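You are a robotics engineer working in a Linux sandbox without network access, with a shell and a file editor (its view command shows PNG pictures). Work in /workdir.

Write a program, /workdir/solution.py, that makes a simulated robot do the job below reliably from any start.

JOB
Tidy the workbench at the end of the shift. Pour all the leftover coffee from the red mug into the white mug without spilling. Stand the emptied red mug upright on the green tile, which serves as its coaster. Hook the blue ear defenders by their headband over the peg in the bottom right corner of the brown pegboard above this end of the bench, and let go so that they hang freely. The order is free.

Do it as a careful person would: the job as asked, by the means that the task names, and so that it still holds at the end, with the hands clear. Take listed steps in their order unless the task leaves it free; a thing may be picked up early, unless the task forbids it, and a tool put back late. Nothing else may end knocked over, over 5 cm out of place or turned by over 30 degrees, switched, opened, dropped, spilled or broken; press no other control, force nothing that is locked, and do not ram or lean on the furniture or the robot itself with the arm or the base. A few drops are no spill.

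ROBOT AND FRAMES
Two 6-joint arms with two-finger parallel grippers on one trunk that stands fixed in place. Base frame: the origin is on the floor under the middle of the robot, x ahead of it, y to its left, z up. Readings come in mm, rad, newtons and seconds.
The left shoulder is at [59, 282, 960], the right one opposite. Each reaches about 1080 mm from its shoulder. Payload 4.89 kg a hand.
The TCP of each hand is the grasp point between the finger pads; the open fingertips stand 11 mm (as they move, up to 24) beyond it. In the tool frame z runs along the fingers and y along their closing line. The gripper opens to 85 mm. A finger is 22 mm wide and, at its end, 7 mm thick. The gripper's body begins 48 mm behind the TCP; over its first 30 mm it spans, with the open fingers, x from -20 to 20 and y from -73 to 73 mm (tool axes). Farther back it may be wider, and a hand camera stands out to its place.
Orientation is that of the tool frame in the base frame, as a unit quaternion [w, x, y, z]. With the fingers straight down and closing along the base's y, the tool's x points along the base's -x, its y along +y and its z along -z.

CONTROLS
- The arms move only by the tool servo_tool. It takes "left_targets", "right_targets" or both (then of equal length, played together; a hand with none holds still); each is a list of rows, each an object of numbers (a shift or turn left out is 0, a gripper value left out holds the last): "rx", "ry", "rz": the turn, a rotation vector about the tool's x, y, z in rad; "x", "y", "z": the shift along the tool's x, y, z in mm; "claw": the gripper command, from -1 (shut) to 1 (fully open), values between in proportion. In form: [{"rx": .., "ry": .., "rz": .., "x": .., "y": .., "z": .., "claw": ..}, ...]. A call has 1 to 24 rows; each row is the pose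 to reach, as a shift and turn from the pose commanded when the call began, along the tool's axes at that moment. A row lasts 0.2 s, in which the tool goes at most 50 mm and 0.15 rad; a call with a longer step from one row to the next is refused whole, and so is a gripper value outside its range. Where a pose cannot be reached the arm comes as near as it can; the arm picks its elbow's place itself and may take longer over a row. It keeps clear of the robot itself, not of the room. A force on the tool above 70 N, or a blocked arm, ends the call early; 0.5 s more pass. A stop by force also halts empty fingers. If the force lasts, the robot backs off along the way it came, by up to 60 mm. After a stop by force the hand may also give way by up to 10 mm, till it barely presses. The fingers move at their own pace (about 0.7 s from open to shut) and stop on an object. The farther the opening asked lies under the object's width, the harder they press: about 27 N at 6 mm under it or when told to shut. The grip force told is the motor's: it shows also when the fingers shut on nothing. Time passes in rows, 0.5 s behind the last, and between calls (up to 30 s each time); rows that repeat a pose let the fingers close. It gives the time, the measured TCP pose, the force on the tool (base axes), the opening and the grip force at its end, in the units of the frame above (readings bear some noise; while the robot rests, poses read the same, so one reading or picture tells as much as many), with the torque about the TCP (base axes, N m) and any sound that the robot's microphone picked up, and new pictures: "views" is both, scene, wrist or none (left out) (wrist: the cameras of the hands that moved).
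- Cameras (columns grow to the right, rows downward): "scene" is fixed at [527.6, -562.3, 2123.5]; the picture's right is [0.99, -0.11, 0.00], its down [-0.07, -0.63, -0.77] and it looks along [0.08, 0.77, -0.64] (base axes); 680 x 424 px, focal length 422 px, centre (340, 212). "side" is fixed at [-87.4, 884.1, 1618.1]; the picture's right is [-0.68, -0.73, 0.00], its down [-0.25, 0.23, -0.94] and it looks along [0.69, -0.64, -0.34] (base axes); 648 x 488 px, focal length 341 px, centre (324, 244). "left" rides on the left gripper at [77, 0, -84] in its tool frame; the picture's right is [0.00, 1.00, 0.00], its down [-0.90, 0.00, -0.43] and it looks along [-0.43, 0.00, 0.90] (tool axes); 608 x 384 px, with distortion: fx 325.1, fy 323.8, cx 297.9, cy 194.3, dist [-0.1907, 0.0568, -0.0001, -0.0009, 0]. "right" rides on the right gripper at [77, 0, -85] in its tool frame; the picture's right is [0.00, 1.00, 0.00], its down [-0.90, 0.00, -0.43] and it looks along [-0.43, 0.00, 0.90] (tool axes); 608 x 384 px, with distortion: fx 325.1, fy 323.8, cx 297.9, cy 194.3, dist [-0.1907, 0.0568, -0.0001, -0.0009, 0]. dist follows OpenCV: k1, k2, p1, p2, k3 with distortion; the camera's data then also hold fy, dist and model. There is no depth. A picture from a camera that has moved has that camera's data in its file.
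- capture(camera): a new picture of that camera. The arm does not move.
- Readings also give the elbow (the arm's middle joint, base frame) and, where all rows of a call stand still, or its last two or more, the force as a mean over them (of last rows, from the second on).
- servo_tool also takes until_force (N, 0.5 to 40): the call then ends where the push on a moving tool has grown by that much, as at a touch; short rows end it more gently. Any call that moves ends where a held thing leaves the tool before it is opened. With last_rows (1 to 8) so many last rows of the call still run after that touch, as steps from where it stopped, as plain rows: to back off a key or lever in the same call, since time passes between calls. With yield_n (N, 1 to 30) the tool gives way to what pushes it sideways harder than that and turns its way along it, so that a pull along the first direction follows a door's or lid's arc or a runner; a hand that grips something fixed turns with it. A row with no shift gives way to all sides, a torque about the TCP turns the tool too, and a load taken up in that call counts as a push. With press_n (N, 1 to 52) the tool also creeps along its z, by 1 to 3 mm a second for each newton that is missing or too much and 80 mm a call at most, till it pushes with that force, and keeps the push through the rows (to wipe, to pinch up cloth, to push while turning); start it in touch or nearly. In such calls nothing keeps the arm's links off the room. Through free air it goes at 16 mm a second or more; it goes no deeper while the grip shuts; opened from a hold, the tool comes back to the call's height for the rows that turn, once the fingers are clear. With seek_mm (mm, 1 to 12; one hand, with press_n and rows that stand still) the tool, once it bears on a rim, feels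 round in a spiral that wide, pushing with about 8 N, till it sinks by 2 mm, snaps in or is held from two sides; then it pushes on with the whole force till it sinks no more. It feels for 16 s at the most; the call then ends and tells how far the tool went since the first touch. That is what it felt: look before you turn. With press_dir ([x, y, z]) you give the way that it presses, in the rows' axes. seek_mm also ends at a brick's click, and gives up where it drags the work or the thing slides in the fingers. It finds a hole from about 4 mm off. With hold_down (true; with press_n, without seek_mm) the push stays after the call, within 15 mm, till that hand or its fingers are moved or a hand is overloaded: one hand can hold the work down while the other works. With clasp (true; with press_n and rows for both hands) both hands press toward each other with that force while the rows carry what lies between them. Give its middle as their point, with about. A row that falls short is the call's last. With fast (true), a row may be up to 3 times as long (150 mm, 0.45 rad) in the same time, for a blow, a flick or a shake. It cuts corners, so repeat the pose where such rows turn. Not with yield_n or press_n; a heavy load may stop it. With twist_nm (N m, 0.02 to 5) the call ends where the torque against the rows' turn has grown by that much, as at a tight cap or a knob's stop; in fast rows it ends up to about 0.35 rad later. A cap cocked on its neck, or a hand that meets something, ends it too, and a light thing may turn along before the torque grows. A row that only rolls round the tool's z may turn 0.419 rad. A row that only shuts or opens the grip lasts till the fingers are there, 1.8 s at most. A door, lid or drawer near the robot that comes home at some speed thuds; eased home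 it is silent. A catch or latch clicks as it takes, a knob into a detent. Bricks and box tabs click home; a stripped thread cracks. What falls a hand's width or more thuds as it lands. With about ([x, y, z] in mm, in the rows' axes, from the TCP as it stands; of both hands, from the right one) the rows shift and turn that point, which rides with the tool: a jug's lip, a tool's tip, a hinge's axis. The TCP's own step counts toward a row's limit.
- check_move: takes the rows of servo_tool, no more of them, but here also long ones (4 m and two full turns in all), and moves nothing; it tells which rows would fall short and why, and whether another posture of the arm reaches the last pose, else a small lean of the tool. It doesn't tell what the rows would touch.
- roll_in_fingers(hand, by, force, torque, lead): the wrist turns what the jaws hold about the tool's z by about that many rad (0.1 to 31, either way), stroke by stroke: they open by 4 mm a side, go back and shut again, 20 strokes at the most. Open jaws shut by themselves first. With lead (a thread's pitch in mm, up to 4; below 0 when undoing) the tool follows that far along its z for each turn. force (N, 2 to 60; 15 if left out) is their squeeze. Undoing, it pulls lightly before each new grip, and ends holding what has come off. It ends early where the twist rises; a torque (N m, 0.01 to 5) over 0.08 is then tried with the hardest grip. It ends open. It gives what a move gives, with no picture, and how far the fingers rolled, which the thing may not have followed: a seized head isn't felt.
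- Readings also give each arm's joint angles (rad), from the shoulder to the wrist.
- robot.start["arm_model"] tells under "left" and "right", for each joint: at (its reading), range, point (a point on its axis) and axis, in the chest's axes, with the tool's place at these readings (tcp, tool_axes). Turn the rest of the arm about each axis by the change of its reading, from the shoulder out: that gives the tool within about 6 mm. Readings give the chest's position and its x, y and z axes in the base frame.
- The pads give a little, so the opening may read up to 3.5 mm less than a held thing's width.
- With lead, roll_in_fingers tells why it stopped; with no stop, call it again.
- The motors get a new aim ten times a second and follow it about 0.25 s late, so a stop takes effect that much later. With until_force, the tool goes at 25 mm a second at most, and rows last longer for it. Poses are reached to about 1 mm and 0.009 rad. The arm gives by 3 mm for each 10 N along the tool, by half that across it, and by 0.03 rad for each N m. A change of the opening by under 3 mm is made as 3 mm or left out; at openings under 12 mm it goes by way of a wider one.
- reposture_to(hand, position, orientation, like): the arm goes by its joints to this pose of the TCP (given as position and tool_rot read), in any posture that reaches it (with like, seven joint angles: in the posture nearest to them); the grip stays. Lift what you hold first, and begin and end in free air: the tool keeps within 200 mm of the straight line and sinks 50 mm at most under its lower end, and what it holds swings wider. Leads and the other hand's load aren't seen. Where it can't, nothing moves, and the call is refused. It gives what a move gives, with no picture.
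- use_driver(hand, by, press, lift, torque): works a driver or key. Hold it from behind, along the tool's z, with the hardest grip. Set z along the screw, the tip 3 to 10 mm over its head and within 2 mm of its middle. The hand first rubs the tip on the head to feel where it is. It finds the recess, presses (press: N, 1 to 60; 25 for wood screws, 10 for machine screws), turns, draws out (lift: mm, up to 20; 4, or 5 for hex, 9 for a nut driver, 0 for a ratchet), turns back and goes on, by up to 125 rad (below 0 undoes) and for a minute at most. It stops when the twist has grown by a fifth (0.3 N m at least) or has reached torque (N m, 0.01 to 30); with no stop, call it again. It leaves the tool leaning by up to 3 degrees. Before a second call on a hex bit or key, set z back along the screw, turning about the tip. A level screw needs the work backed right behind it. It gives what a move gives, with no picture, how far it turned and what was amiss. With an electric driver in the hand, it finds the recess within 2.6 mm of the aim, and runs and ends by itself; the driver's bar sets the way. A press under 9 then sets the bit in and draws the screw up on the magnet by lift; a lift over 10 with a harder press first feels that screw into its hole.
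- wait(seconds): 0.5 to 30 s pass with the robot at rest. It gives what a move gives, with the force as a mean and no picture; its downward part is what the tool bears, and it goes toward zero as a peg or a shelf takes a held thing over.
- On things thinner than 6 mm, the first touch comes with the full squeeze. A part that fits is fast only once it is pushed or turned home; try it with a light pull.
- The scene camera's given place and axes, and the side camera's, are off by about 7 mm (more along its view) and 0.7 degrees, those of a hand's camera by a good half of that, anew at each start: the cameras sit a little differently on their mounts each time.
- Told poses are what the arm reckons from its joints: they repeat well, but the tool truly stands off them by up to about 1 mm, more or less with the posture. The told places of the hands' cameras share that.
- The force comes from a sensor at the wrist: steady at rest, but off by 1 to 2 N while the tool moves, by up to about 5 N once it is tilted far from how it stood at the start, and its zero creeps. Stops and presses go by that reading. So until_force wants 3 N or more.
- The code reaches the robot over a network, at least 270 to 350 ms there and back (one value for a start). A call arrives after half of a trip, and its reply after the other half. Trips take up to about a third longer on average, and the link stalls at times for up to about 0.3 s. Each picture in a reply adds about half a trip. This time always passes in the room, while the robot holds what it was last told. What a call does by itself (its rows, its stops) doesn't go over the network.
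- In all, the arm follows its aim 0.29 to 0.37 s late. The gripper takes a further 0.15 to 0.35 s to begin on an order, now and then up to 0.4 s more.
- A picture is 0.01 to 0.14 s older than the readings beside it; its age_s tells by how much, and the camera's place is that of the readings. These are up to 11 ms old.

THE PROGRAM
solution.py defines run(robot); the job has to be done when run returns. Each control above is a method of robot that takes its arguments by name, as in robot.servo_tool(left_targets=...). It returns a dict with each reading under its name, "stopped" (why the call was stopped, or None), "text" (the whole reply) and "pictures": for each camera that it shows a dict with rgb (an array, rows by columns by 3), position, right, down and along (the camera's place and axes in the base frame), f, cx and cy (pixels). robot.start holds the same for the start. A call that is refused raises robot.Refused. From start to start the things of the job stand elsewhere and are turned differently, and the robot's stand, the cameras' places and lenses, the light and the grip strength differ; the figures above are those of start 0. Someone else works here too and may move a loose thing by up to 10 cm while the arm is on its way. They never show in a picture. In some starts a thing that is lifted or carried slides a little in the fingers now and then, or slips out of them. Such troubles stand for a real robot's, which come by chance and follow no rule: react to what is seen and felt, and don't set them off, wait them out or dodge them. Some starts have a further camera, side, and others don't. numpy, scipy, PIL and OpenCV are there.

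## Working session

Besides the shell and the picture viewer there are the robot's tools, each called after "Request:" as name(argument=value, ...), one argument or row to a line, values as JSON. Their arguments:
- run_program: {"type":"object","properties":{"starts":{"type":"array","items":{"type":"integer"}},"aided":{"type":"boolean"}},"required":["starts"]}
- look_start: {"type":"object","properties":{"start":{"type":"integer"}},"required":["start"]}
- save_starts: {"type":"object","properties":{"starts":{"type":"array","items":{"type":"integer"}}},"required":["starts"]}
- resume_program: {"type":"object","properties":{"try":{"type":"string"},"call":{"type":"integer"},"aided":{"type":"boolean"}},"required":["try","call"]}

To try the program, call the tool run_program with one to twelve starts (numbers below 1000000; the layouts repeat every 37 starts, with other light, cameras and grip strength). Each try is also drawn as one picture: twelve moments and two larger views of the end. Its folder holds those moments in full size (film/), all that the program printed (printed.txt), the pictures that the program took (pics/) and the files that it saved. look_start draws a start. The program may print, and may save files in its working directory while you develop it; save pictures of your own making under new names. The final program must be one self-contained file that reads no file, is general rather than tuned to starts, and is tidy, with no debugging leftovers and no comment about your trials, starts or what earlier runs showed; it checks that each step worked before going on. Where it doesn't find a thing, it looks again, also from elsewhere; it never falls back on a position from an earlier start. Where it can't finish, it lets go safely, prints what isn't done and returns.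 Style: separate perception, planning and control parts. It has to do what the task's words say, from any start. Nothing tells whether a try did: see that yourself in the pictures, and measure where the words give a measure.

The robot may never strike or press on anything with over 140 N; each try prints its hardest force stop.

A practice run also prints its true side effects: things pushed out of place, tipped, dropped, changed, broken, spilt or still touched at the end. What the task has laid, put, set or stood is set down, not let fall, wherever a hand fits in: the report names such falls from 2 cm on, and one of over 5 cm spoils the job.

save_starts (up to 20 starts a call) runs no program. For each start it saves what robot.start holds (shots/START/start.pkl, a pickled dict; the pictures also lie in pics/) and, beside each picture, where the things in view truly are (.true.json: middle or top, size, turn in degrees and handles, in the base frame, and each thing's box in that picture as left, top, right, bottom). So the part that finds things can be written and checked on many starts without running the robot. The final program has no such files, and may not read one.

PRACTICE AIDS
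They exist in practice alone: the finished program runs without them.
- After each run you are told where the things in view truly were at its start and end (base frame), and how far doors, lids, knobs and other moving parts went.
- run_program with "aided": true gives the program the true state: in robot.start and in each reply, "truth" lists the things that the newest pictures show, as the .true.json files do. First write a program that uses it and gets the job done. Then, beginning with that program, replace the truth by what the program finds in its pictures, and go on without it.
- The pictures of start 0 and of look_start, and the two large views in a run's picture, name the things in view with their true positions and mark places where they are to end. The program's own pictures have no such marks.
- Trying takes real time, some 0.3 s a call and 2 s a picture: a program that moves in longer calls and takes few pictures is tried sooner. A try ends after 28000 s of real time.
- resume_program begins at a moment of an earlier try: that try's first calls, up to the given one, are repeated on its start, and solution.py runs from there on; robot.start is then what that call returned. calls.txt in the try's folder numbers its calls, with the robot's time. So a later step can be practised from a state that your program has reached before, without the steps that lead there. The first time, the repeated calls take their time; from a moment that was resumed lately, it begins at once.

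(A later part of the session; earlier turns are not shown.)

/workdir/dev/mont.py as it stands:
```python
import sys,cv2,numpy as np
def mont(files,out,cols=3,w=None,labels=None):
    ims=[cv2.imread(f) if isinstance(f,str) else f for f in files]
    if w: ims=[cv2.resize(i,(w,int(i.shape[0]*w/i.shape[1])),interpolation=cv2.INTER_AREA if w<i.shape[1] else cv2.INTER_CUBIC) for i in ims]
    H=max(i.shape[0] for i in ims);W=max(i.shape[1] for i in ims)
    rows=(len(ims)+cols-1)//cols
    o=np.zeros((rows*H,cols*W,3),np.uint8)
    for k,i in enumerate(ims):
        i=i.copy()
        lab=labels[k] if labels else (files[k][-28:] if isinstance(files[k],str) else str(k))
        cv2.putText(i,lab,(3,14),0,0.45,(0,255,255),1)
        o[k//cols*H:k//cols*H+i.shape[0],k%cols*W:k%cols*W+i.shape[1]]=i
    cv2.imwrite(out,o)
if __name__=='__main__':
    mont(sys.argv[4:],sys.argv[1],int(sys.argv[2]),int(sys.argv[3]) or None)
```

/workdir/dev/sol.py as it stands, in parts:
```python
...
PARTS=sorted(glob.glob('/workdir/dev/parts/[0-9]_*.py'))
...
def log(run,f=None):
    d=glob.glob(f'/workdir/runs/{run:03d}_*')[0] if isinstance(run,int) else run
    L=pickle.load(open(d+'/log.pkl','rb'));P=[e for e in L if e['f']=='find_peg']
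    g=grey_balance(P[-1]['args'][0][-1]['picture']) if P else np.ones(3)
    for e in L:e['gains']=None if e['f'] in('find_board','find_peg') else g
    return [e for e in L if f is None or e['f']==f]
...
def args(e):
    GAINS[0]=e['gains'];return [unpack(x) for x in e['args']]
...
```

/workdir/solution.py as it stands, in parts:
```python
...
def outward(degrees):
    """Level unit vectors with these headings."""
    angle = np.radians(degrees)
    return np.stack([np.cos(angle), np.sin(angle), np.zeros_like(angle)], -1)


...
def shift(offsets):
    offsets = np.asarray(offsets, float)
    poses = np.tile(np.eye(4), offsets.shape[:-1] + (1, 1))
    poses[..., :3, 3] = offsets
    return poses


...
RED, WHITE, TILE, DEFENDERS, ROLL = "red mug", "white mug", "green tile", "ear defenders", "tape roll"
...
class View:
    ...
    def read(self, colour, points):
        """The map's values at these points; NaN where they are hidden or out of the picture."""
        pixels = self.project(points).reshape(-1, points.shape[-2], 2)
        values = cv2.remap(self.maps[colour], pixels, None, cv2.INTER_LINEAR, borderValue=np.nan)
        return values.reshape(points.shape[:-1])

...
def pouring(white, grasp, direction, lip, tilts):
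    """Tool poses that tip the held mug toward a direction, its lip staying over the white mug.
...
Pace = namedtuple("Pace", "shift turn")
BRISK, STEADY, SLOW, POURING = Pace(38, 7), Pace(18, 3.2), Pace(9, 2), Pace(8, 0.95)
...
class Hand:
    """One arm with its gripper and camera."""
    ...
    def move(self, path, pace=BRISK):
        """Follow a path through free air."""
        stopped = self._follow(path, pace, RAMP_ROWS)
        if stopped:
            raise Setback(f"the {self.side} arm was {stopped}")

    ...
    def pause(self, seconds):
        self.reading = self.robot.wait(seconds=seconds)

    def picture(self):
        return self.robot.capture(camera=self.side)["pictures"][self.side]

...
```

```bash
cd /workdir/runs; grep -H "go .* pour\|pick_to_pour" 01[89]*/trace.txt 027*/trace.txt | cut -c1-200; ls 027_start8 027_start8/pics | head -80; cat /workdir/dev/show.py; cat /workdir/dev/sol.py
```

```text
018_start0/trace.txt:[131s #52] go left pick_to_pour [572.4 201.9 997.5] at [-2.4 -2.9 49.4] z [0.6, 0.72, -0.34] plan 0.5s
018_start0/trace.txt:[156s #62] go left pour [ 726.6  237.3 1035. ] (np.int64(80), np.float64(140.16745036587372)) plan 0.4s
018_start5/trace.txt:[169s #69] go right pick_to_pour [ 308.7 -209.5  997.5] at [-3.8  0.  49.4] z [0.94, 0.0, -0.34] plan 0.5s
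018_start5/trace.txt:[193s #79] go right pour [ 527.3 -404.8 1032.9] (np.int64(72), np.float64(89.53823564892099)) plan 0.5s
019_start0/trace.txt:[133s #52] go left pick_to_pour [572.5 202.1 997.5] at [-2.4 -2.9 49.4] z [0.6, 0.72, -0.34] plan 0.7s
019_start0/trace.txt:[157s #62] go left pour [ 710.5  242.4 1034.2] (np.int64(64), np.float64(139.90979065630324)) plan 0.5s
019_start19/trace.txt:[175s #70] go right pick_to_pour [ 328.4 -254.   997.5] at [-3.6 -1.2 49.4] z [0.89, 0.29, -0.34] plan 0.4s
019_start19/trace.txt:[246s #97] go right pick_to_pour [ 329.6 -248.5  997.5] at [-3.6 -1.2 49.4] z [0.89, 0.29, -0.34] plan 0.4s
019_start19/trace.txt:[319s #125] go right pick_to_pour [ 330.  -255.9  997.5] at [-3.1 -2.2 49.4] z [0.77, 0.54, -0.34] plan 0.4s
019_start19/trace.txt:[365s #142] go right pick_to_pour [ 330.  -255.7  997.5] at [-3.1 -2.2 49.4] z [0.77, 0.54, -0.34] plan 0.4s
019_start19/trace.txt:[412s #160] go right pick_to_pour [ 329.6 -255.7  997.5] at [-3.1 -2.2 49.4] z [0.77, 0.54, -0.34] plan 0.4s
019_start19/trace.txt:[457s #177] go right pick_to_pour [ 329.8 -255.6  997.5] at [-3.1 -2.2 49.4] z [0.77, 0.54, -0.34] plan 0.3s
019_start2/trace.txt:[169s #64] go left pick_to_pour [363.6 123.4 997.5] at [-3.6 -1.2 49.4] z [0.89, 0.29, -0.34] plan 2.0s
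019_start3/trace.txt:[178s #71] go left pick_to_pour [587.3 135.7 997.5] at [-3.8  0.  49.4] z [0.94, 0.0, -0.34] plan 1.1s
019_start3/trace.txt:[201s #81] go left pour [ 765.3  214.3 1032.5] (np.int64(64), np.float64(89.77762561467762)) plan 0.5s
019_start32/trace.txt:[160s #65] go left pick_to_pour [398.6 132.1 997.5] at [-2.4 -2.9 49.4] z [0.6, 0.72, -0.34] plan 0.9s
019_start32/trace.txt:[186s #75] go left pour [ 615.7  208.7 1033. ] (np.int64(72), np.float64(140.14422883875375)) plan 0.5s
019_start34/trace.txt:[189s #75] go left pick_to_pour [337.2 120.8 997.5] at [-3.8  0.  49.4] z [0.94, 0.0, -0.34] plan 1.0s
019_start34/trace.txt:[213s #85] go left pour [ 714.2  217.3 1033.3] (np.int64(272), np.float64(-90.13047482962486)) plan 0.5s
019_start34/trace.txt:[296s #115] go left pick_to_pour [338.8 120.4 997.5] at [-3.8  0.  49.4] z [0.94, 0.0, -0.34] plan 0.9s
019_start34/trace.txt:[321s #125] go left pour [ 713.8  217.3 1033.4] (np.int64(272), np.float64(-89.91205730364283)) plan 0.5s
019_start34/trace.txt:[404s #155] go left pick_to_pour [340.9 120.4 997.5] at [-3.8  0.  49.4] z [0.94, 0.0, -0.34] plan 0.9s
019_start34/trace.txt:[428s #165] go left pour [ 715.1  217.3 1033.4] (np.int64(272), np.float64(-89.98621636747559)) plan 0.5s
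019_start34/trace.txt:[511s #195] go left pick_to_pour [342.2 120.4 997.5] at [-3.8  0.  49.4] z [0.94, 0.0, -0.34] plan 0.9s
019_start34/trace.txt:[536s #205] go left pour [ 714.1  217.6 1032.4] (np.int64(272), np.float64(-90.20004946163407)) plan 0.5s
019_start34/trace.txt:[618s #235] go left pick_to_pour [343.  119.4 997.5] at [-3.8  0.  49.4] z [0.94, 0.0, -0.34] plan 0.9s
019_start34/trace.txt:[642s #245] go left pour [ 713.9  216.9 1033.2] (np.int64(272), np.float64(-90.169179549741)) plan 0.5s
019_start34/trace.txt:[726s #275] go left pick_to_pour [344.7 118.7 997.5] at [-3.8  0.  49.4] z [0.94, 0.0, -0.34] plan 1.0s
019_start34/trace.txt:[750s #285] go left pour [ 715.1  217.2 1032.6] (np.int64(272), np.float64(-89.69205458207499)) plan 0.5s
019_start36/trace.txt:[134s #52] go left pick_to_pour [405.5 246.2 997.5] at [-3.1 -2.2 49.4] z [0.77, 0.54, -0.34] plan 0.7s
019_start36/trace.txt:[159s #62] go left pour [ 665.7  206.  1032.5] (np.int64(64), np.float64(125.13631255419659)) plan 0.5s
019_start36/trace.txt:[225s #86] go left pick_to_pour [403.6 243.4 997.5] at [-3.1 -2.2 49.4] z [0.77, 0.54, -0.34] plan 0.7s
019_start36/trace.txt:[250s #96] go left pour [ 666.3  205.8 1033.2] (np.int64(64), np.float64(125.01353194012069)) plan 0.5s
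019_start36/trace.txt:[315s #120] go left pick_to_pour [404.9 241.3 997.5] at [-3.1 -2.2 49.4] z [0.77, 0.54, -0.34] plan 0.8s
019_start36/trace.txt:[340s #130] go left pour [ 666.5  205.7 1033.2] (np.int64(64), np.float64(125.07595150930945)) plan 0.5s
019_start36/trace.txt:[405s #154] go left pick_to_pour [406.8 239.8 997.5] at [-3.1 -2.2 49.4] z [0.77, 0.54, -0.34] plan 0.9s
019_start36/trace.txt:[430s #164] go left pour [ 666.   205.8 1033.4] (np.int64(64), np.float64(124.78483497674961)) plan 0.5s
019_start36/trace.txt:[494s #188] go left pick_to_pour [408.4 238.2 997.5] at [-3.1 -2.2 49.4] z [0.77, 0.54, -0.34] plan 0.9s
019_start36/trace.txt:[518s #198] go left pour [ 665.8  205.7 1032.5] (np.int64(64), np.float64(124.58914577270417)) plan 0.5s
019_start36/trace.txt:[583s #222] go left pick_to_pour [409.8 236.7 997.5] at [-3.1 -2.2 49.4] z [0.77, 0.54, -0.34] plan 0.9s
019_start36/trace.txt:[608s #232] go left pour [ 665.3  206.  1032.7] (np.int64(64), np.float64(125.11321224223809)) plan 0.5s
027_start19/trace.txt:[193s #97] go right pick_to_pour [ 327.4 -254.1  997.5] at [-3.6 -1.2 49.4] z [0.89, 0.29, -0.34] plan 0.4s
027_start19/trace.txt:[262s #129] go right pick_to_pour [ 344.6 -235.  1013. ] at [-3.5 -2.5 60.5] z [0.71, 0.5, -0.5] plan 0.4s
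027_start19/trace.txt:[289s #144] go right pour [ 783.2 -340.9 1048.6] (np.int64(104), np.float64(124.94907208287032)) plan 0.5s
027_start2/trace.txt:[176s #82] go left pick_to_pour [362.4 122.6 997.5] at [-3.6 -1.2 49.4] z [0.89, 0.29, -0.34] plan 2.1s
027_start2/trace.txt:[204s #97] go left pour [ 517.9  263.2 1033.5] (np.int64(112), np.float64(108.06034070567534)) plan 0.5s
027_start34/trace.txt:[195s #97] go left pick_to_pour [339.2 120.4 997.5] at [-3.8  0.  49.4] z [0.94, 0.0, -0.34] plan 0.9s
027_start34/trace.txt:[223s #112] go left pour [ 714.6  217.4 1032.8] (np.int64(272), np.float64(-90.54552246740425)) plan 0.5s
027_start36/trace.txt:[142s #69] go left pick_to_pour [405.3 246.1 997.5] at [-3.1 -2.2 49.4] z [0.77, 0.54, -0.34] plan 0.6s
027_start36/trace.txt:[171s #84] go left pour [ 665.2  206.5 1033.1] (np.int64(64), np.float64(125.34578059758599)) plan 0.5s
027_start8/trace.txt:[155s #76] go right pick_to_pour [ 351.7 -219.9  997.5] at [-3.6 -1.2 49.4] z [0.89, 0.29, -0.34] plan 0.4s
027_start8/trace.txt:[183s #91] go right pour [ 628.7 -292.8 1032.5] (np.int64(80), np.float64(108.30094866806417)) plan 0.5s
027_start8:
calls.txt
film
film.png
log.pkl
pics
printed.txt
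solution.py
trace.txt

027_start8/pics:
000_left.json
000_left.png
000_right.json
000_right.png
000_scene.json
000_scene.png
000_side.json
000_side.png
001_left.json
001_left.png
002_right.json
002_right.png
006_left.json
006_left.png
009_right.json
009_right.png
013_left.json
013_left.png
017_right.json
017_right.png
023_right.json
023_right.png
027_right.json
027_right.png
032_right.json
032_right.png
036_right.json
036_right.png
040_right.json
040_right.png
045_right.json
045_right.png
048_right.json
048_right.png
053_right.json
053_right.png
056_right.json
056_right.png
063_right.json
063_right.png
065_right.json
065_right.png
069_right.json
069_right.png
073_right.json
073_right.png
077_right.json
077_right.png
084_right.json
084_right.png
087_right.json
087_right.png
095_right.json
095_right.png
100_right.json
100_right.png
102_right.json
102_right.png
107_right.json
107_right.png
110_right.json
110_right.png
114_right.json
114_right.png
118_right.json
118_right.png
120_right.json
120_right.png
123_right.json
from sol import *
# show.py run_dir n,n,n [colour]
d='/workdir/runs/'+sys.argv[1];ns=[int(x) for x in sys.argv[2].split(',')];colour=sys.argv[3] if len(sys.argv)>3 else None
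ims=[];lab=[]
for n in ns:
    items=[];v=None
    for e in log(d):
        if e['n']!=n or e['f'] not in('find','find_held','find_hanging','coffee_shows'):continue
        a=args(e);v=a[0]
        if e['f']=='coffee_shows':continue
        name=a[1] if e['f']=='find' else a[2].name if e['f']=='find_held' else DEFENDERS
        items.append((EDGES[name],e['result']))
    if v is not None: ims.append(draw(v,items,1,colour));lab.append(str(n))
mont(ims,'/tmp/m.png',2 if len(ims)<5 else 3,labels=lab)
import sys,json,pickle,time,glob,os
PARTS=sorted(glob.glob('/workdir/dev/parts/[0-9]_*.py'))
for f in PARTS: exec(compile(open(f).read(),f,'exec'))
from mont import mont
np.set_printoptions(precision=1,suppress=True,linewidth=200)
def load(path):
    p=json.load(open(path+'.json'));p={k:(np.array(v) if isinstance(v,list) else v) for k,v in p.items()}
    p['rgb']=cv2.imread(path+'.png')[:,:,::-1].copy();return p
def truth(things):
    o={};mugs=[t for t in things if t['name']=='mug'];peg=room=None
    for n,m in zip((RED,WHITE),mugs):
        c=np.array(m['centre'])-18.5*outward(m['yaw']);o[n]=resting(n,[c[0],c[1],m['foot_top_z'][0]],m['yaw'])
    for t in things:
        if t['name']=='subway tile':o[TILE]=resting(TILE,[*t['centre'][:2],860],t['yaw'])
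        if t['name']=='ear defenders':
            c=np.array(t['centre'])-46*outward(t['yaw']+90);o[DEFENDERS]=resting(DEFENDERS,[c[0],c[1],860],t['yaw'])
        if 'hook' in t['name']:
            peg=shift(t['top'])@turn(Z,t['yaw']+90)@shift([32,0,0]);room=peg@shift([0,-80,-1602])
    return o,peg,room
def start_truth(i): return truth(json.load(open(f'/workdir/shots/{i%37}/pics/000_scene.true.json'))['things'])
def tool_of(p): return frame(p['right'],p['along'],p['position'])@inv(CAMERA_MOUNT)
def mkview(p,fix=np.eye(4),opening=85,hide=True):
    v=View(p,fix,np.ones(3))
    if hide:v.hide(tool_of(p),finger_solids(opening))
    return v
def draw(view,items,s=1,colour=None):
    im=view.picture['rgb'][:,:,::-1].copy()
    if colour: im=cv2.cvtColor((np.nan_to_num(view.maps[colour],nan=.5)*255).astype(np.uint8),cv2.COLOR_GRAY2BGR)
    else: im[np.isnan(view.maps['white'])]//=2;im[np.isnan(view.maps['white']),0]+=60
    im=cv2.resize(im,None,fx=s,fy=s,interpolation=cv2.INTER_CUBIC)
    for looks,pose in [(e,pose) for E,pose in items for e in E]:
        if pose is None:continue
        P,N=view.outline(looks,pose);a=view.project(P);b=view.project(P+2*N)
        for u,v in zip(a,b):
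            cv2.line(im,tuple(((u+.5)*s).astype(int)),tuple(((v+.5)*s).astype(int)),(0,255,255),1);cv2.circle(im,tuple(((u+.5)*s).astype(int)),1,(0,255,0),-1)
    return im
def err(a,b,mod=360):
    if a is None:return 'none'
    d=spot(a)-spot(b);y=(heading(a[:3,0])-heading(b[:3,0])+mod/2)%mod-mod/2
    return f'({d[0]:.1f},{d[1]:.1f},{y:.1f})'

_f=np.load('/workdir/dev/fix0.npy');FIX0=shift(_f[:3])@spin(_f[3:])
def unpack(x):
    if isinstance(x,dict) and x.get('view'):
        v=View(x['picture'],inv(camera_pose(x['picture']))@x['pose'],x.get('gains',GAINS[0]));h=np.unpackbits(x['hidden']).reshape(x['picture']['rgb'].shape[:2])>0
        for m in v.maps.values():m[h]=np.nan
        return v
    if isinstance(x,tuple) and x and isinstance(x[0],str) and x[0]=='load':return Load(x[1],x[2])
    if isinstance(x,list):return [unpack(y) for y in x]
    return x
def log(run,f=None):
    d=glob.glob(f'/workdir/runs/{run:03d}_*')[0] if isinstance(run,int) else run
    L=pickle.load(open(d+'/log.pkl','rb'));P=[e for e in L if e['f']=='find_peg']
    g=grey_balance(P[-1]['args'][0][-1]['picture']) if P else np.ones(3)
    for e in L:e['gains']=None if e['f'] in('find_board','find_peg') else g
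    return [e for e in L if f is None or e['f']==f]
GAINS=[None]
def args(e):
    GAINS[0]=e['gains'];return [unpack(x) for x in e['args']]
def terr(name,T,th):
    key={RED:"mug",WHITE:"mug",TILE:"subway tile",DEFENDERS:"ear defenders"}.get(name);tt=[t for t in th or [] if t['name']==key]
    if T is None or not tt:return ''
    c=placed(T,{RED:[18.5,0,47.5],WHITE:[18.5,0,47.5],TILE:[0,0,4],DEFENDERS:[0,46.6,7.7]}[name])[0];t=min(tt,key=lambda t:norm(t['centre']-c))
    o=f"ERR {c-t['centre']} yaw {wrapped((heading(T[:3,0])-t['yaw'])*(1+(name==TILE)))/(1+(name==TILE)):.0f} dtilt {np.degrees(np.arccos(min(1,T[2,2])))-t['tilt']:.0f}"
    if name==DEFENDERS:o+=f" h@{placed(inv(T),t['handles'][0])[0]}"
    return o
```

View /workdir/runs/027_start8/film.png

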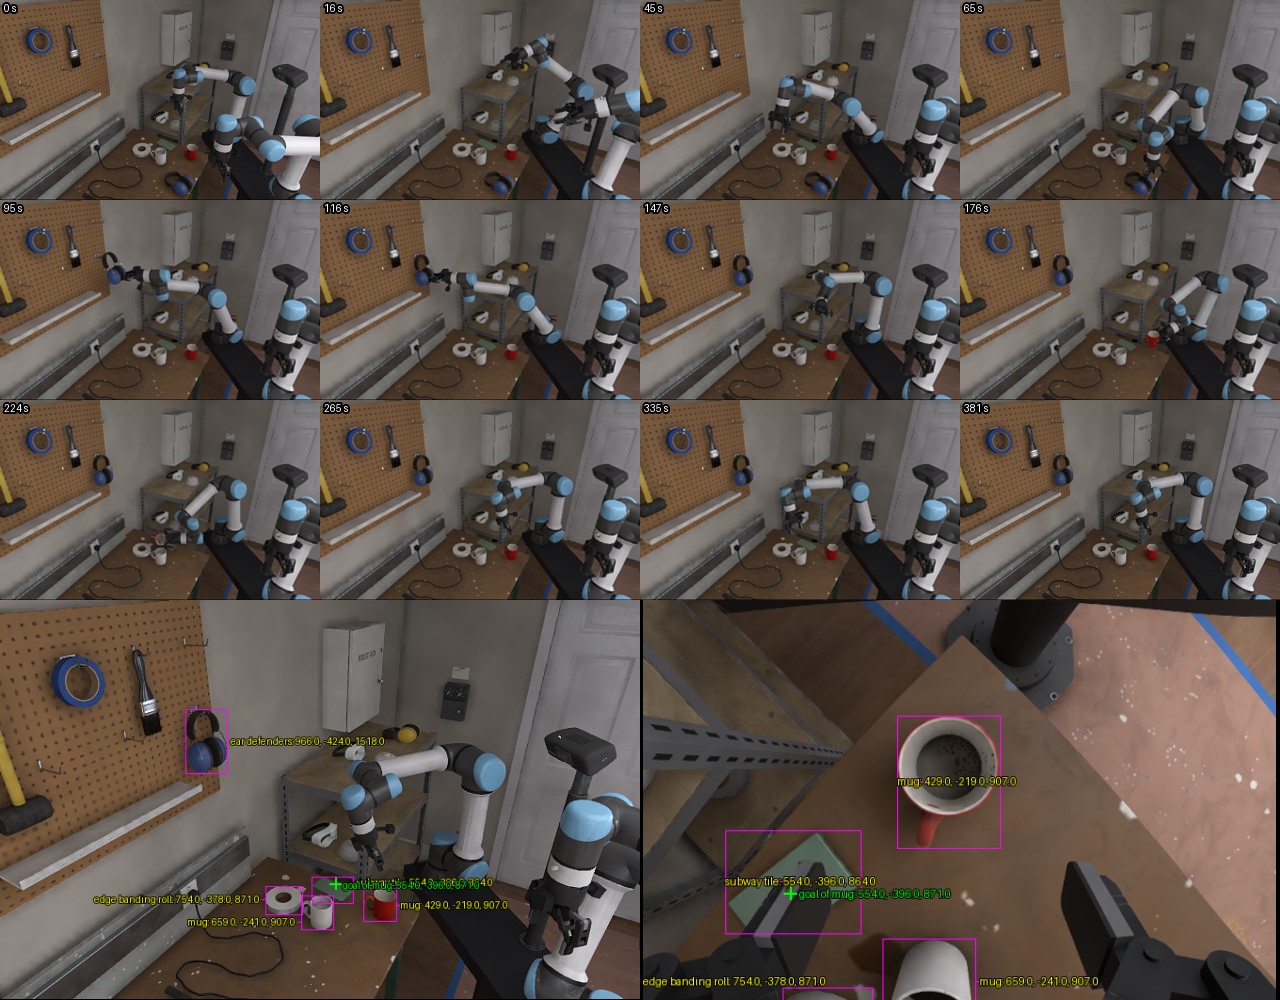

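```bash
cd /workdir/dev; export OMP_NUM_THREADS=1; cat > raw.py <<'E'
from sol import *
d='/workdir/runs/'+sys.argv[1];ns=[int(x) for x in sys.argv[2].split(',')]
ims=[];lab=[]
for n in ns:
    for e in log(d):
        if e['n']==n and isinstance(e['args'][0],dict):
            im=e['args'][0]['picture']['rgb'][:,:,::-1].astype(np.float32)
            ims.append(np.clip(im*float(sys.argv[3] if len(sys.argv)>3 else 1.4),0,255).astype(np.uint8));lab.append(str(n));break
mont(ims,'/tmp/m.png',2 if len(ims)<5 else 3,labels=lab)
E
python3 raw.py 027_start8 90,93,95,97,99,101,103,105,122
```

```text
(no output)
```

View /tmp/m.png

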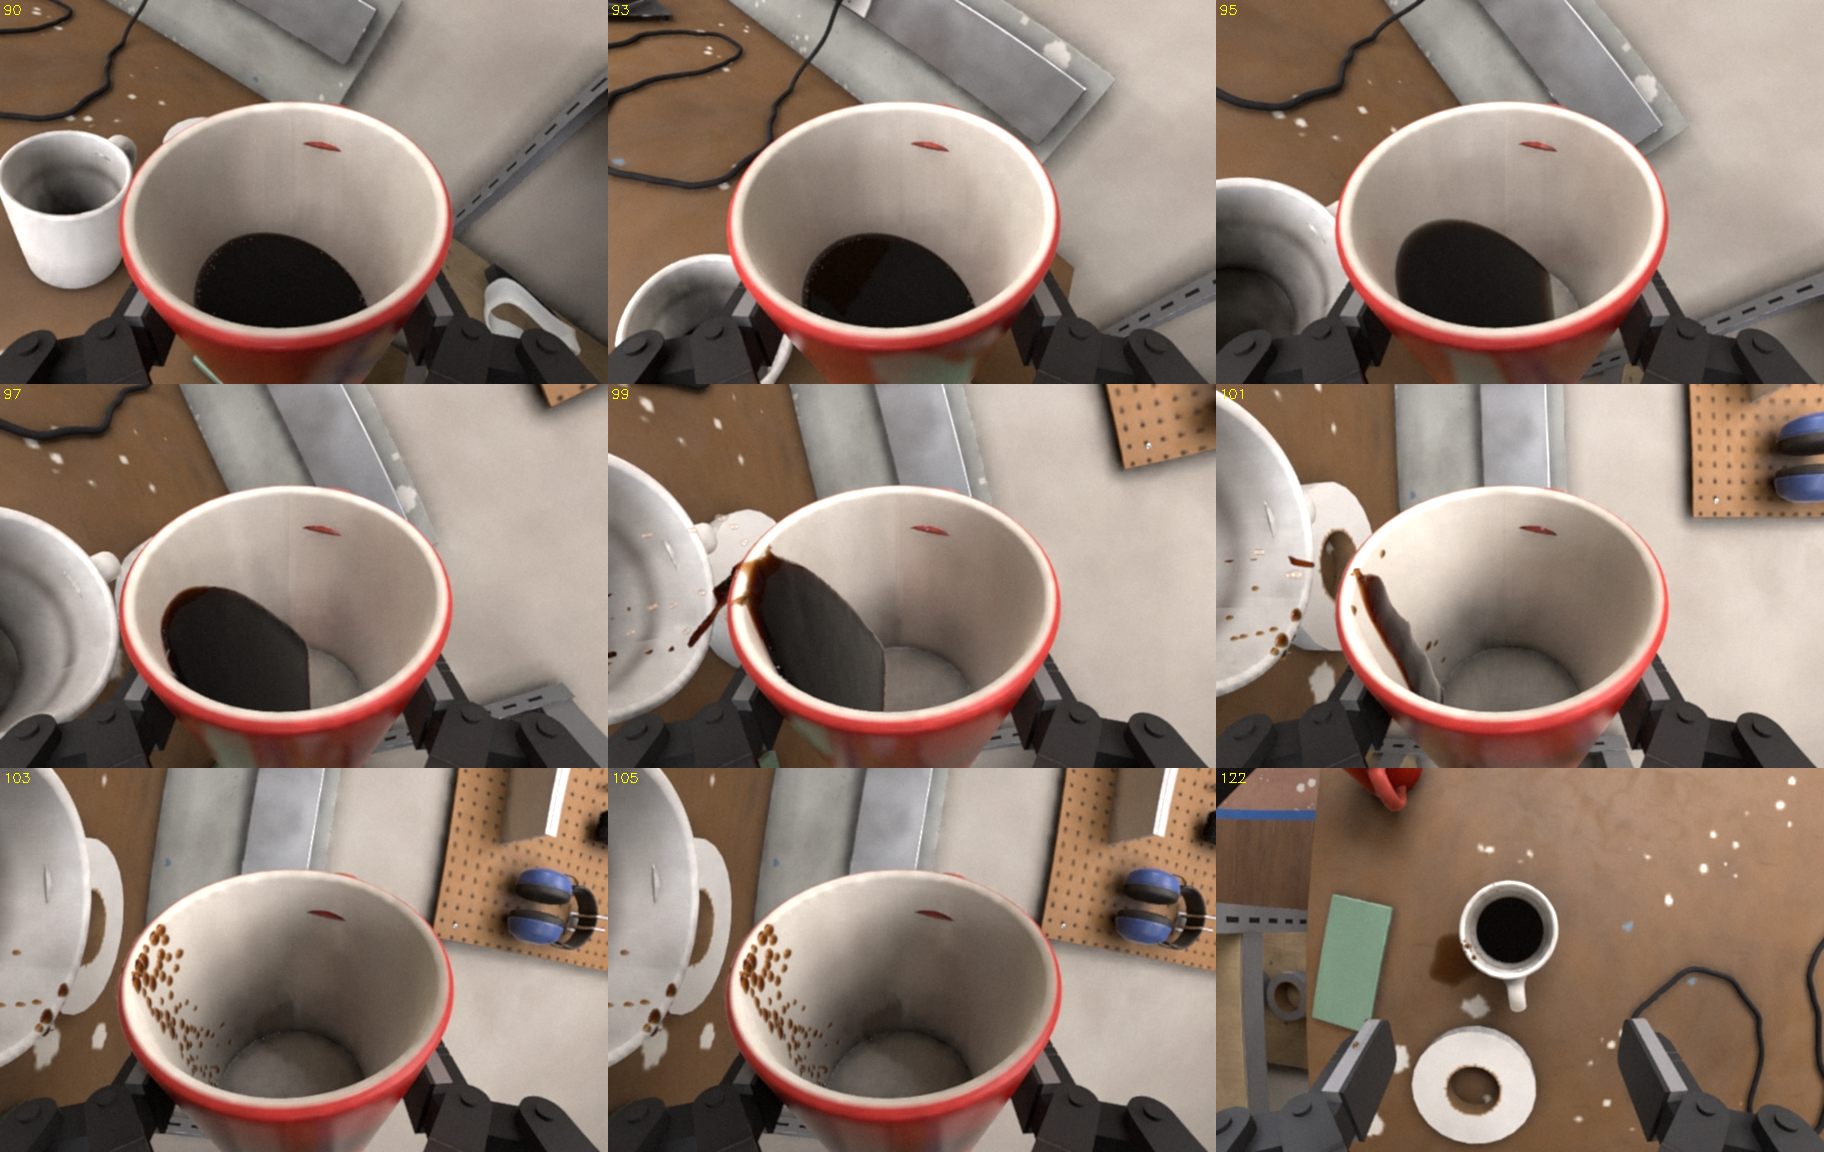

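```bash
cd /workdir/dev; export OMP_NUM_THREADS=1; cat > pours.py <<'E'
from sol import *
ims=[];lab=[]
for r in sys.argv[1:]:
    L=log('/workdir/runs/'+r);k=[i for i,e in enumerate(L) if e['f']=='coffee_shows'][0]
    H=[e for e in L[:k] if e['f']=='find_held'][-5:]
    for e in H:
        im=e['args'][0]['picture']['rgb'][:,:,::-1].astype(np.float32)
        ims.append(cv2.resize(np.clip(im*1.4,0,255).astype(np.uint8),None,fx=.65,fy=.65,interpolation=cv2.INTER_AREA));lab.append(r+' '+str(e['n']))
mont(ims,'/tmp/m.png',5,labels=lab)
E
python3 pours.py 027_start19 027_start2 027_start34 027_start36
```

```text
(no output)
```

View /tmp/m.png

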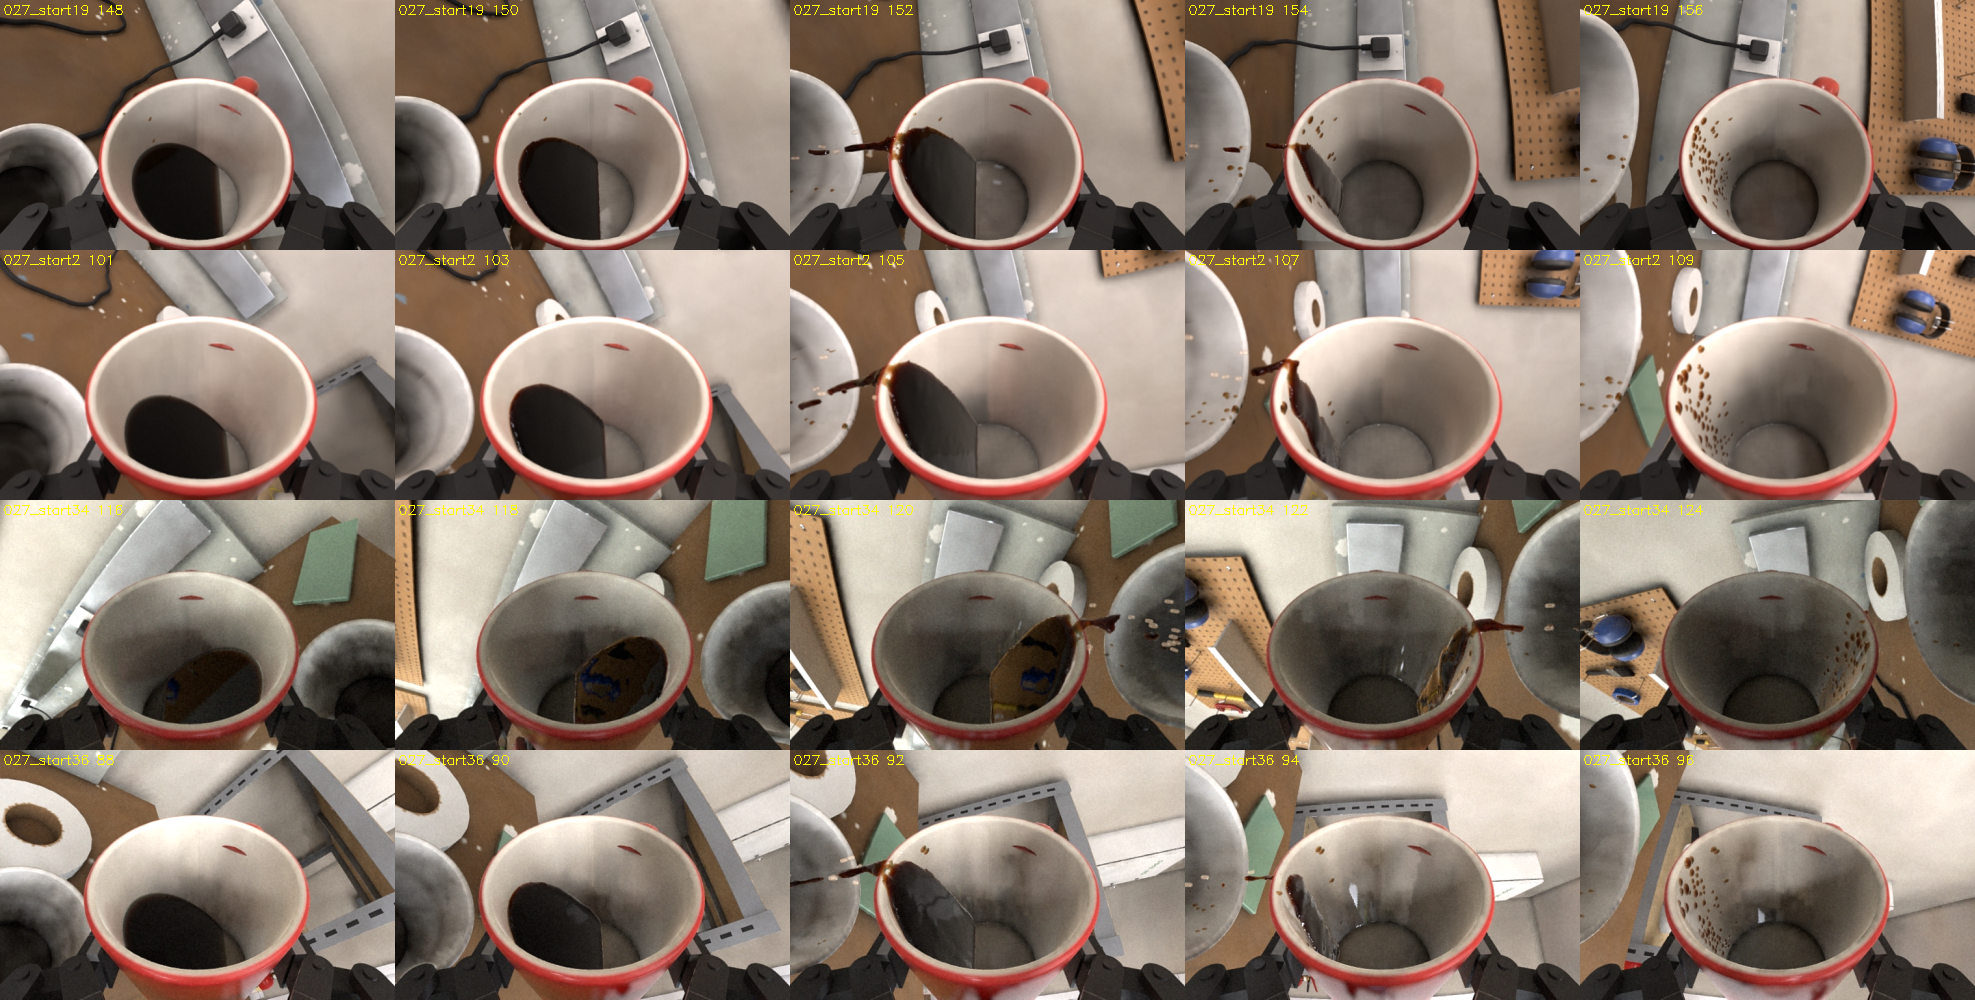

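```bash
cd /workdir/dev; cat mk2.py; ls; sed -n 90,100p ../runs/027_start8/calls.txt | cut -c1-150; cat ../runs/026_start8/printed.txt | head
```

```text
import pickle,glob,json,sys
s=pickle.load(open('/workdir/shots/19/start.pkl','rb'))
m=json.loads(json.dumps(s['arm_model'],default=lambda x:x.tolist()))
src=''.join(open(f).read() for f in sorted(glob.glob('/workdir/dev/parts/[0-9]_*.py')))
open('/workdir/solution.py','w').write(src+f'\nMODEL={m!r}\n'+open(sys.argv[1]).read())
aim.py
ba.py
build.sh
chk.py
chk2.py
col.py
debug.py
e1.py
e2.py
e3.py
e4.py
e5.py
ed.py
ed2.py
ed_.py
ev.py
exp1.py
exp2.py
exp3.py
exp4.py
exp5.py
exp5b.py
fh.py
fix0.npy
geo.py
hb.py
lib0.py
mk2.py
mkexp.py
mont.py
parts
parts_v1
pg.py
plantest.py
pours.py
raw.py
replay.py
roll.py
rollpos.pkl
sh2.py
show.py
sol.py
t1.py
t2.py
t3.py
t4.py
tab.py
top.py
wb.py
wh.py
wh2.py
90 183.0 s capture
91 184.4 s check_move
92 187.7 s servo_tool
93 188.0 s capture
94 191.7 s servo_tool
95 192.1 s capture
96 197.6 s servo_tool
97 198.0 s capture
98 203.3 s servo_tool
99 203.8 s capture
100 209.2 s servo_tool
[[ 0.12  0.39  0.6   2.04  2.11  0.29  0.4  62.19]
 [ 0.2   0.3   0.77  2.08  2.26  0.38  0.49 50.12]
 [ 0.27  0.32  0.81  2.09  2.42  0.47  0.38 38.86]
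 [ 0.33  0.45  0.67  2.05  2.55  0.55  0.28 29.82]
 [ 0.36  0.77  0.21  1.9   2.67  0.6   0.01 22.78]]
right hand would fall short: row 6, 7, 8, 9 (row 6: the arm would meet the robot's body; short by 5.0 mm and 0.0 rad; no clear posture reaches the last pose from here; it does with the tool turned by [-0.105, -0.157, 0.175] rad about the base axes)
time_s: 31.6
left_position: [330.9, 400.9, 1329.8]
left_tool_rot: [0.001, 0.003, 1.0, 0.002]
left_contact_force: [-0.1, -0.6, 0.0]
```

```bash
cd /workdir/dev; export OMP_NUM_THREADS=1; cat > mkpour.py <<'E'
from sol import *
# mkpour.py run n direction lip offset dh "stage,stage" degrees_per_row
run_,n,direction,lip,off,dh,stages,rate=sys.argv[1:9]
L=log('/workdir/runs/'+run_);n=int(n)
H=[e for e in L if e['f']=='find_held' and e['n']==n][0];a=args(H);grasp=inv(H['result'])@a[1]
W=[e for e in L if e['f']=='find' and e['args'][1]==WHITE and e['result'] is not None and e['n']<=n][-1]['result']
side='right' if 'go right pour' in open('/workdir/runs/'+run_+'/trace.txt').read() else 'left'
src=''.join(open(f).read() for f in PARTS)
src+=f'''
def run(robot):
    robot.start.setdefault("pictures",{{}})
    hand=Hand.__new__(Hand);hand.robot,hand.side=robot,{side!r};hand.pause(0.5)
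    W=np.array({W.tolist()});G=np.array({grasp.tolist()});tilt=45
    W=shift(({off}+10)*outward({direction})+{dh}*Z)@W
    for goal in ({stages},):
        hand.move(pouring(W,G,{direction},{lip},np.linspace(tilt,goal,20)),Pace(18,3.2) if goal<56 else Pace(12,{rate}));tilt=goal
        if goal>56:hand.picture()
    hand.pause(2)
    hand.move(pouring(W,G,{direction},{lip},np.linspace(tilt,25,20)),STEADY)
    hand.move(shift(-70*outward({direction}))@hand.pose,STEADY)
    hand.picture()
'''
open('/workdir/solution.py','w').write(src)
E
python3 mkpour.py 027_start8 95 80 108.3 -10 0 52,90,102 1.95
```

```text
(no output)
```

Request:
resume_program(
  try="027_start8",
  call=95,
)

```text
start 8: the program ran to its end; ended at 222 s after 11 calls; force stops 0; side effects: mug red is still touched; picture: runs/028_start8/film.png
truly, at the start (base frame, mm): mug middle [431.0, -217.0, 907.0], turned -13.0 degrees; mug middle [659.0, -241.0, 907.0], turned -33.0 degrees; subway tile middle [554.0, -396.0, 864.0], turned -54.0 degrees; ear defenders middle [598.0, 2.0, 901.0], turned -148.0 degrees; bottom right south pegboard hook top [973.0, -433.0, 1602.0], turned -135.0 degrees; edge banding roll middle [754.0, -378.0, 871.0], turned -135.0 degrees
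truly, at the end (base frame, mm): mug middle [636.0, -372.0, 1034.0], turned -30.0 degrees; mug middle [659.0, -241.0, 907.0], turned -33.0 degrees; subway tile middle [554.0, -396.0, 864.0], turned -54.0 degrees; ear defenders middle [966.0, -424.0, 1518.0], turned -135.0 degrees; bottom right south pegboard hook top [973.0, -433.0, 1602.0], turned -135.0 degrees; edge banding roll middle [754.0, -378.0, 871.0], turned -135.0 degrees; dust mask middle [388.0, -655.0, 862.0], turned -125.0 degrees
```

```bash
cd /workdir/dev; export OMP_NUM_THREADS=1; python3 mkpour.py 027_start8 95 80 108.3 14 0 52,90,102 1.95
```

```text
(no output)
```

Request:
resume_program(
  try="027_start8",
  call=95,
)

```text
start 8: the program ran to its end; ended at 222 s after 11 calls; force stops 0; side effects: mug red is still touched; picture: runs/029_start8/film.png
truly, at the start (base frame, mm): mug middle [431.0, -217.0, 907.0], turned -13.0 degrees; mug middle [659.0, -241.0, 907.0], turned -33.0 degrees; subway tile middle [554.0, -396.0, 864.0], turned -54.0 degrees; ear defenders middle [598.0, 2.0, 901.0], turned -148.0 degrees; bottom right south pegboard hook top [973.0, -433.0, 1602.0], turned -135.0 degrees; edge banding roll middle [754.0, -378.0, 871.0], turned -135.0 degrees
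truly, at the end (base frame, mm): mug middle [639.0, -351.0, 1030.0], turned -34.0 degrees; mug middle [659.0, -241.0, 907.0], turned -33.0 degrees; subway tile middle [554.0, -396.0, 864.0], turned -54.0 degrees; ear defenders middle [966.0, -424.0, 1518.0], turned -135.0 degrees; bottom right south pegboard hook top [973.0, -433.0, 1602.0], turned -135.0 degrees; edge banding roll middle [754.0, -378.0, 871.0], turned -135.0 degrees; dust mask middle [388.0, -655.0, 862.0], turned -125.0 degrees
```

```bash
cd /workdir/dev; export OMP_NUM_THREADS=1; python3 mkpour.py 027_start8 95 80 108.3 -24 0 52,90,102 1.95
```

```text
(no output)
```

Request:
resume_program(
  try="027_start8",
  call=95,
)

```text
start 8: the program crashed; ended at 222 s after 10 calls; force stops 0; side effects: mug red is still touched; picture: runs/030_start8/film.png
truly, at the start (base frame, mm): mug middle [431.0, -217.0, 907.0], turned -13.0 degrees; mug middle [659.0, -241.0, 907.0], turned -33.0 degrees; subway tile middle [554.0, -396.0, 864.0], turned -54.0 degrees; ear defenders middle [598.0, 2.0, 901.0], turned -148.0 degrees; bottom right south pegboard hook top [973.0, -433.0, 1602.0], turned -135.0 degrees; edge banding roll middle [754.0, -378.0, 871.0], turned -135.0 degrees
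truly, at the end (base frame, mm): mug middle [636.0, -361.0, 1039.0], turned -26.0 degrees; mug middle [659.0, -241.0, 907.0], turned -33.0 degrees; subway tile middle [554.0, -396.0, 864.0], turned -54.0 degrees; ear defenders middle [966.0, -424.0, 1518.0], turned -135.0 degrees; bottom right south pegboard hook top [973.0, -433.0, 1602.0], turned -135.0 degrees; edge banding roll middle [754.0, -378.0, 871.0], turned -135.0 degrees; dust mask middle [388.0, -655.0, 862.0], turned -125.0 degrees
Traceback (most recent call last):
  File "solution.py", line 1693, in run
    hand.move(shift(-70*outward(80))@hand.pose,STEADY)
    ~~~~~~~~~^^^^^^^^^^^^^^^^^^^^^^^^^^^^^^^^^^^^^^^^^
  File "solution.py", line 1220, in move
    raise Setback(f"the {self.side} arm was {stopped}")
<run_path>.Setback: the right arm was stopped in row 8 (right hand): the arm was blocked (forearm on something outside); the commanded pose is now the measured one
```

```bash
cd /workdir/dev; export OMP_NUM_THREADS=1; python3 mkpour.py 027_start8 95 80 108.3 2 0 52,90,102 1.95
```

```text
(no output)
```

Request:
resume_program(
  try="027_start8",
  call=95,
)

```text
start 8: the program ran to its end; ended at 222 s after 11 calls; force stops 0; side effects: mug red is still touched; picture: runs/031_start8/film.png
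truly, at the start (base frame, mm): mug middle [431.0, -217.0, 907.0], turned -13.0 degrees; mug middle [659.0, -241.0, 907.0], turned -33.0 degrees; subway tile middle [554.0, -396.0, 864.0], turned -54.0 degrees; ear defenders middle [598.0, 2.0, 901.0], turned -148.0 degrees; bottom right south pegboard hook top [973.0, -433.0, 1602.0], turned -135.0 degrees; edge banding roll middle [754.0, -378.0, 871.0], turned -135.0 degrees
truly, at the end (base frame, mm): mug middle [639.0, -360.0, 1034.0], turned -27.0 degrees; mug middle [659.0, -241.0, 907.0], turned -33.0 degrees; subway tile middle [554.0, -396.0, 864.0], turned -54.0 degrees; ear defenders middle [966.0, -424.0, 1518.0], turned -135.0 degrees; bottom right south pegboard hook top [973.0, -433.0, 1602.0], turned -135.0 degrees; edge banding roll middle [754.0, -378.0, 871.0], turned -135.0 degrees; dust mask middle [388.0, -655.0, 862.0], turned -125.0 degrees
```

```bash
cd /workdir/dev; export OMP_NUM_THREADS=1; cat > last.py <<'E'
import sys,glob,cv2,numpy as np
from mont import mont
k=int(sys.argv[1]);ims=[];lab=[]
for r in sys.argv[2:]:
    d=glob.glob(f'/workdir/runs/{int(r):03d}_*')[0]
    for f in sorted(glob.glob(d+'/pics/*.png'))[-k:]:
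        ims.append(np.clip(cv2.imread(f)*1.4,0,255).astype(np.uint8));lab.append(r+' '+f.split('/')[-1])
mont(ims,'/tmp/m.png',k,labels=lab)
E
python3 last.py 3 30 28 31 29
```

```text
(no output)
```

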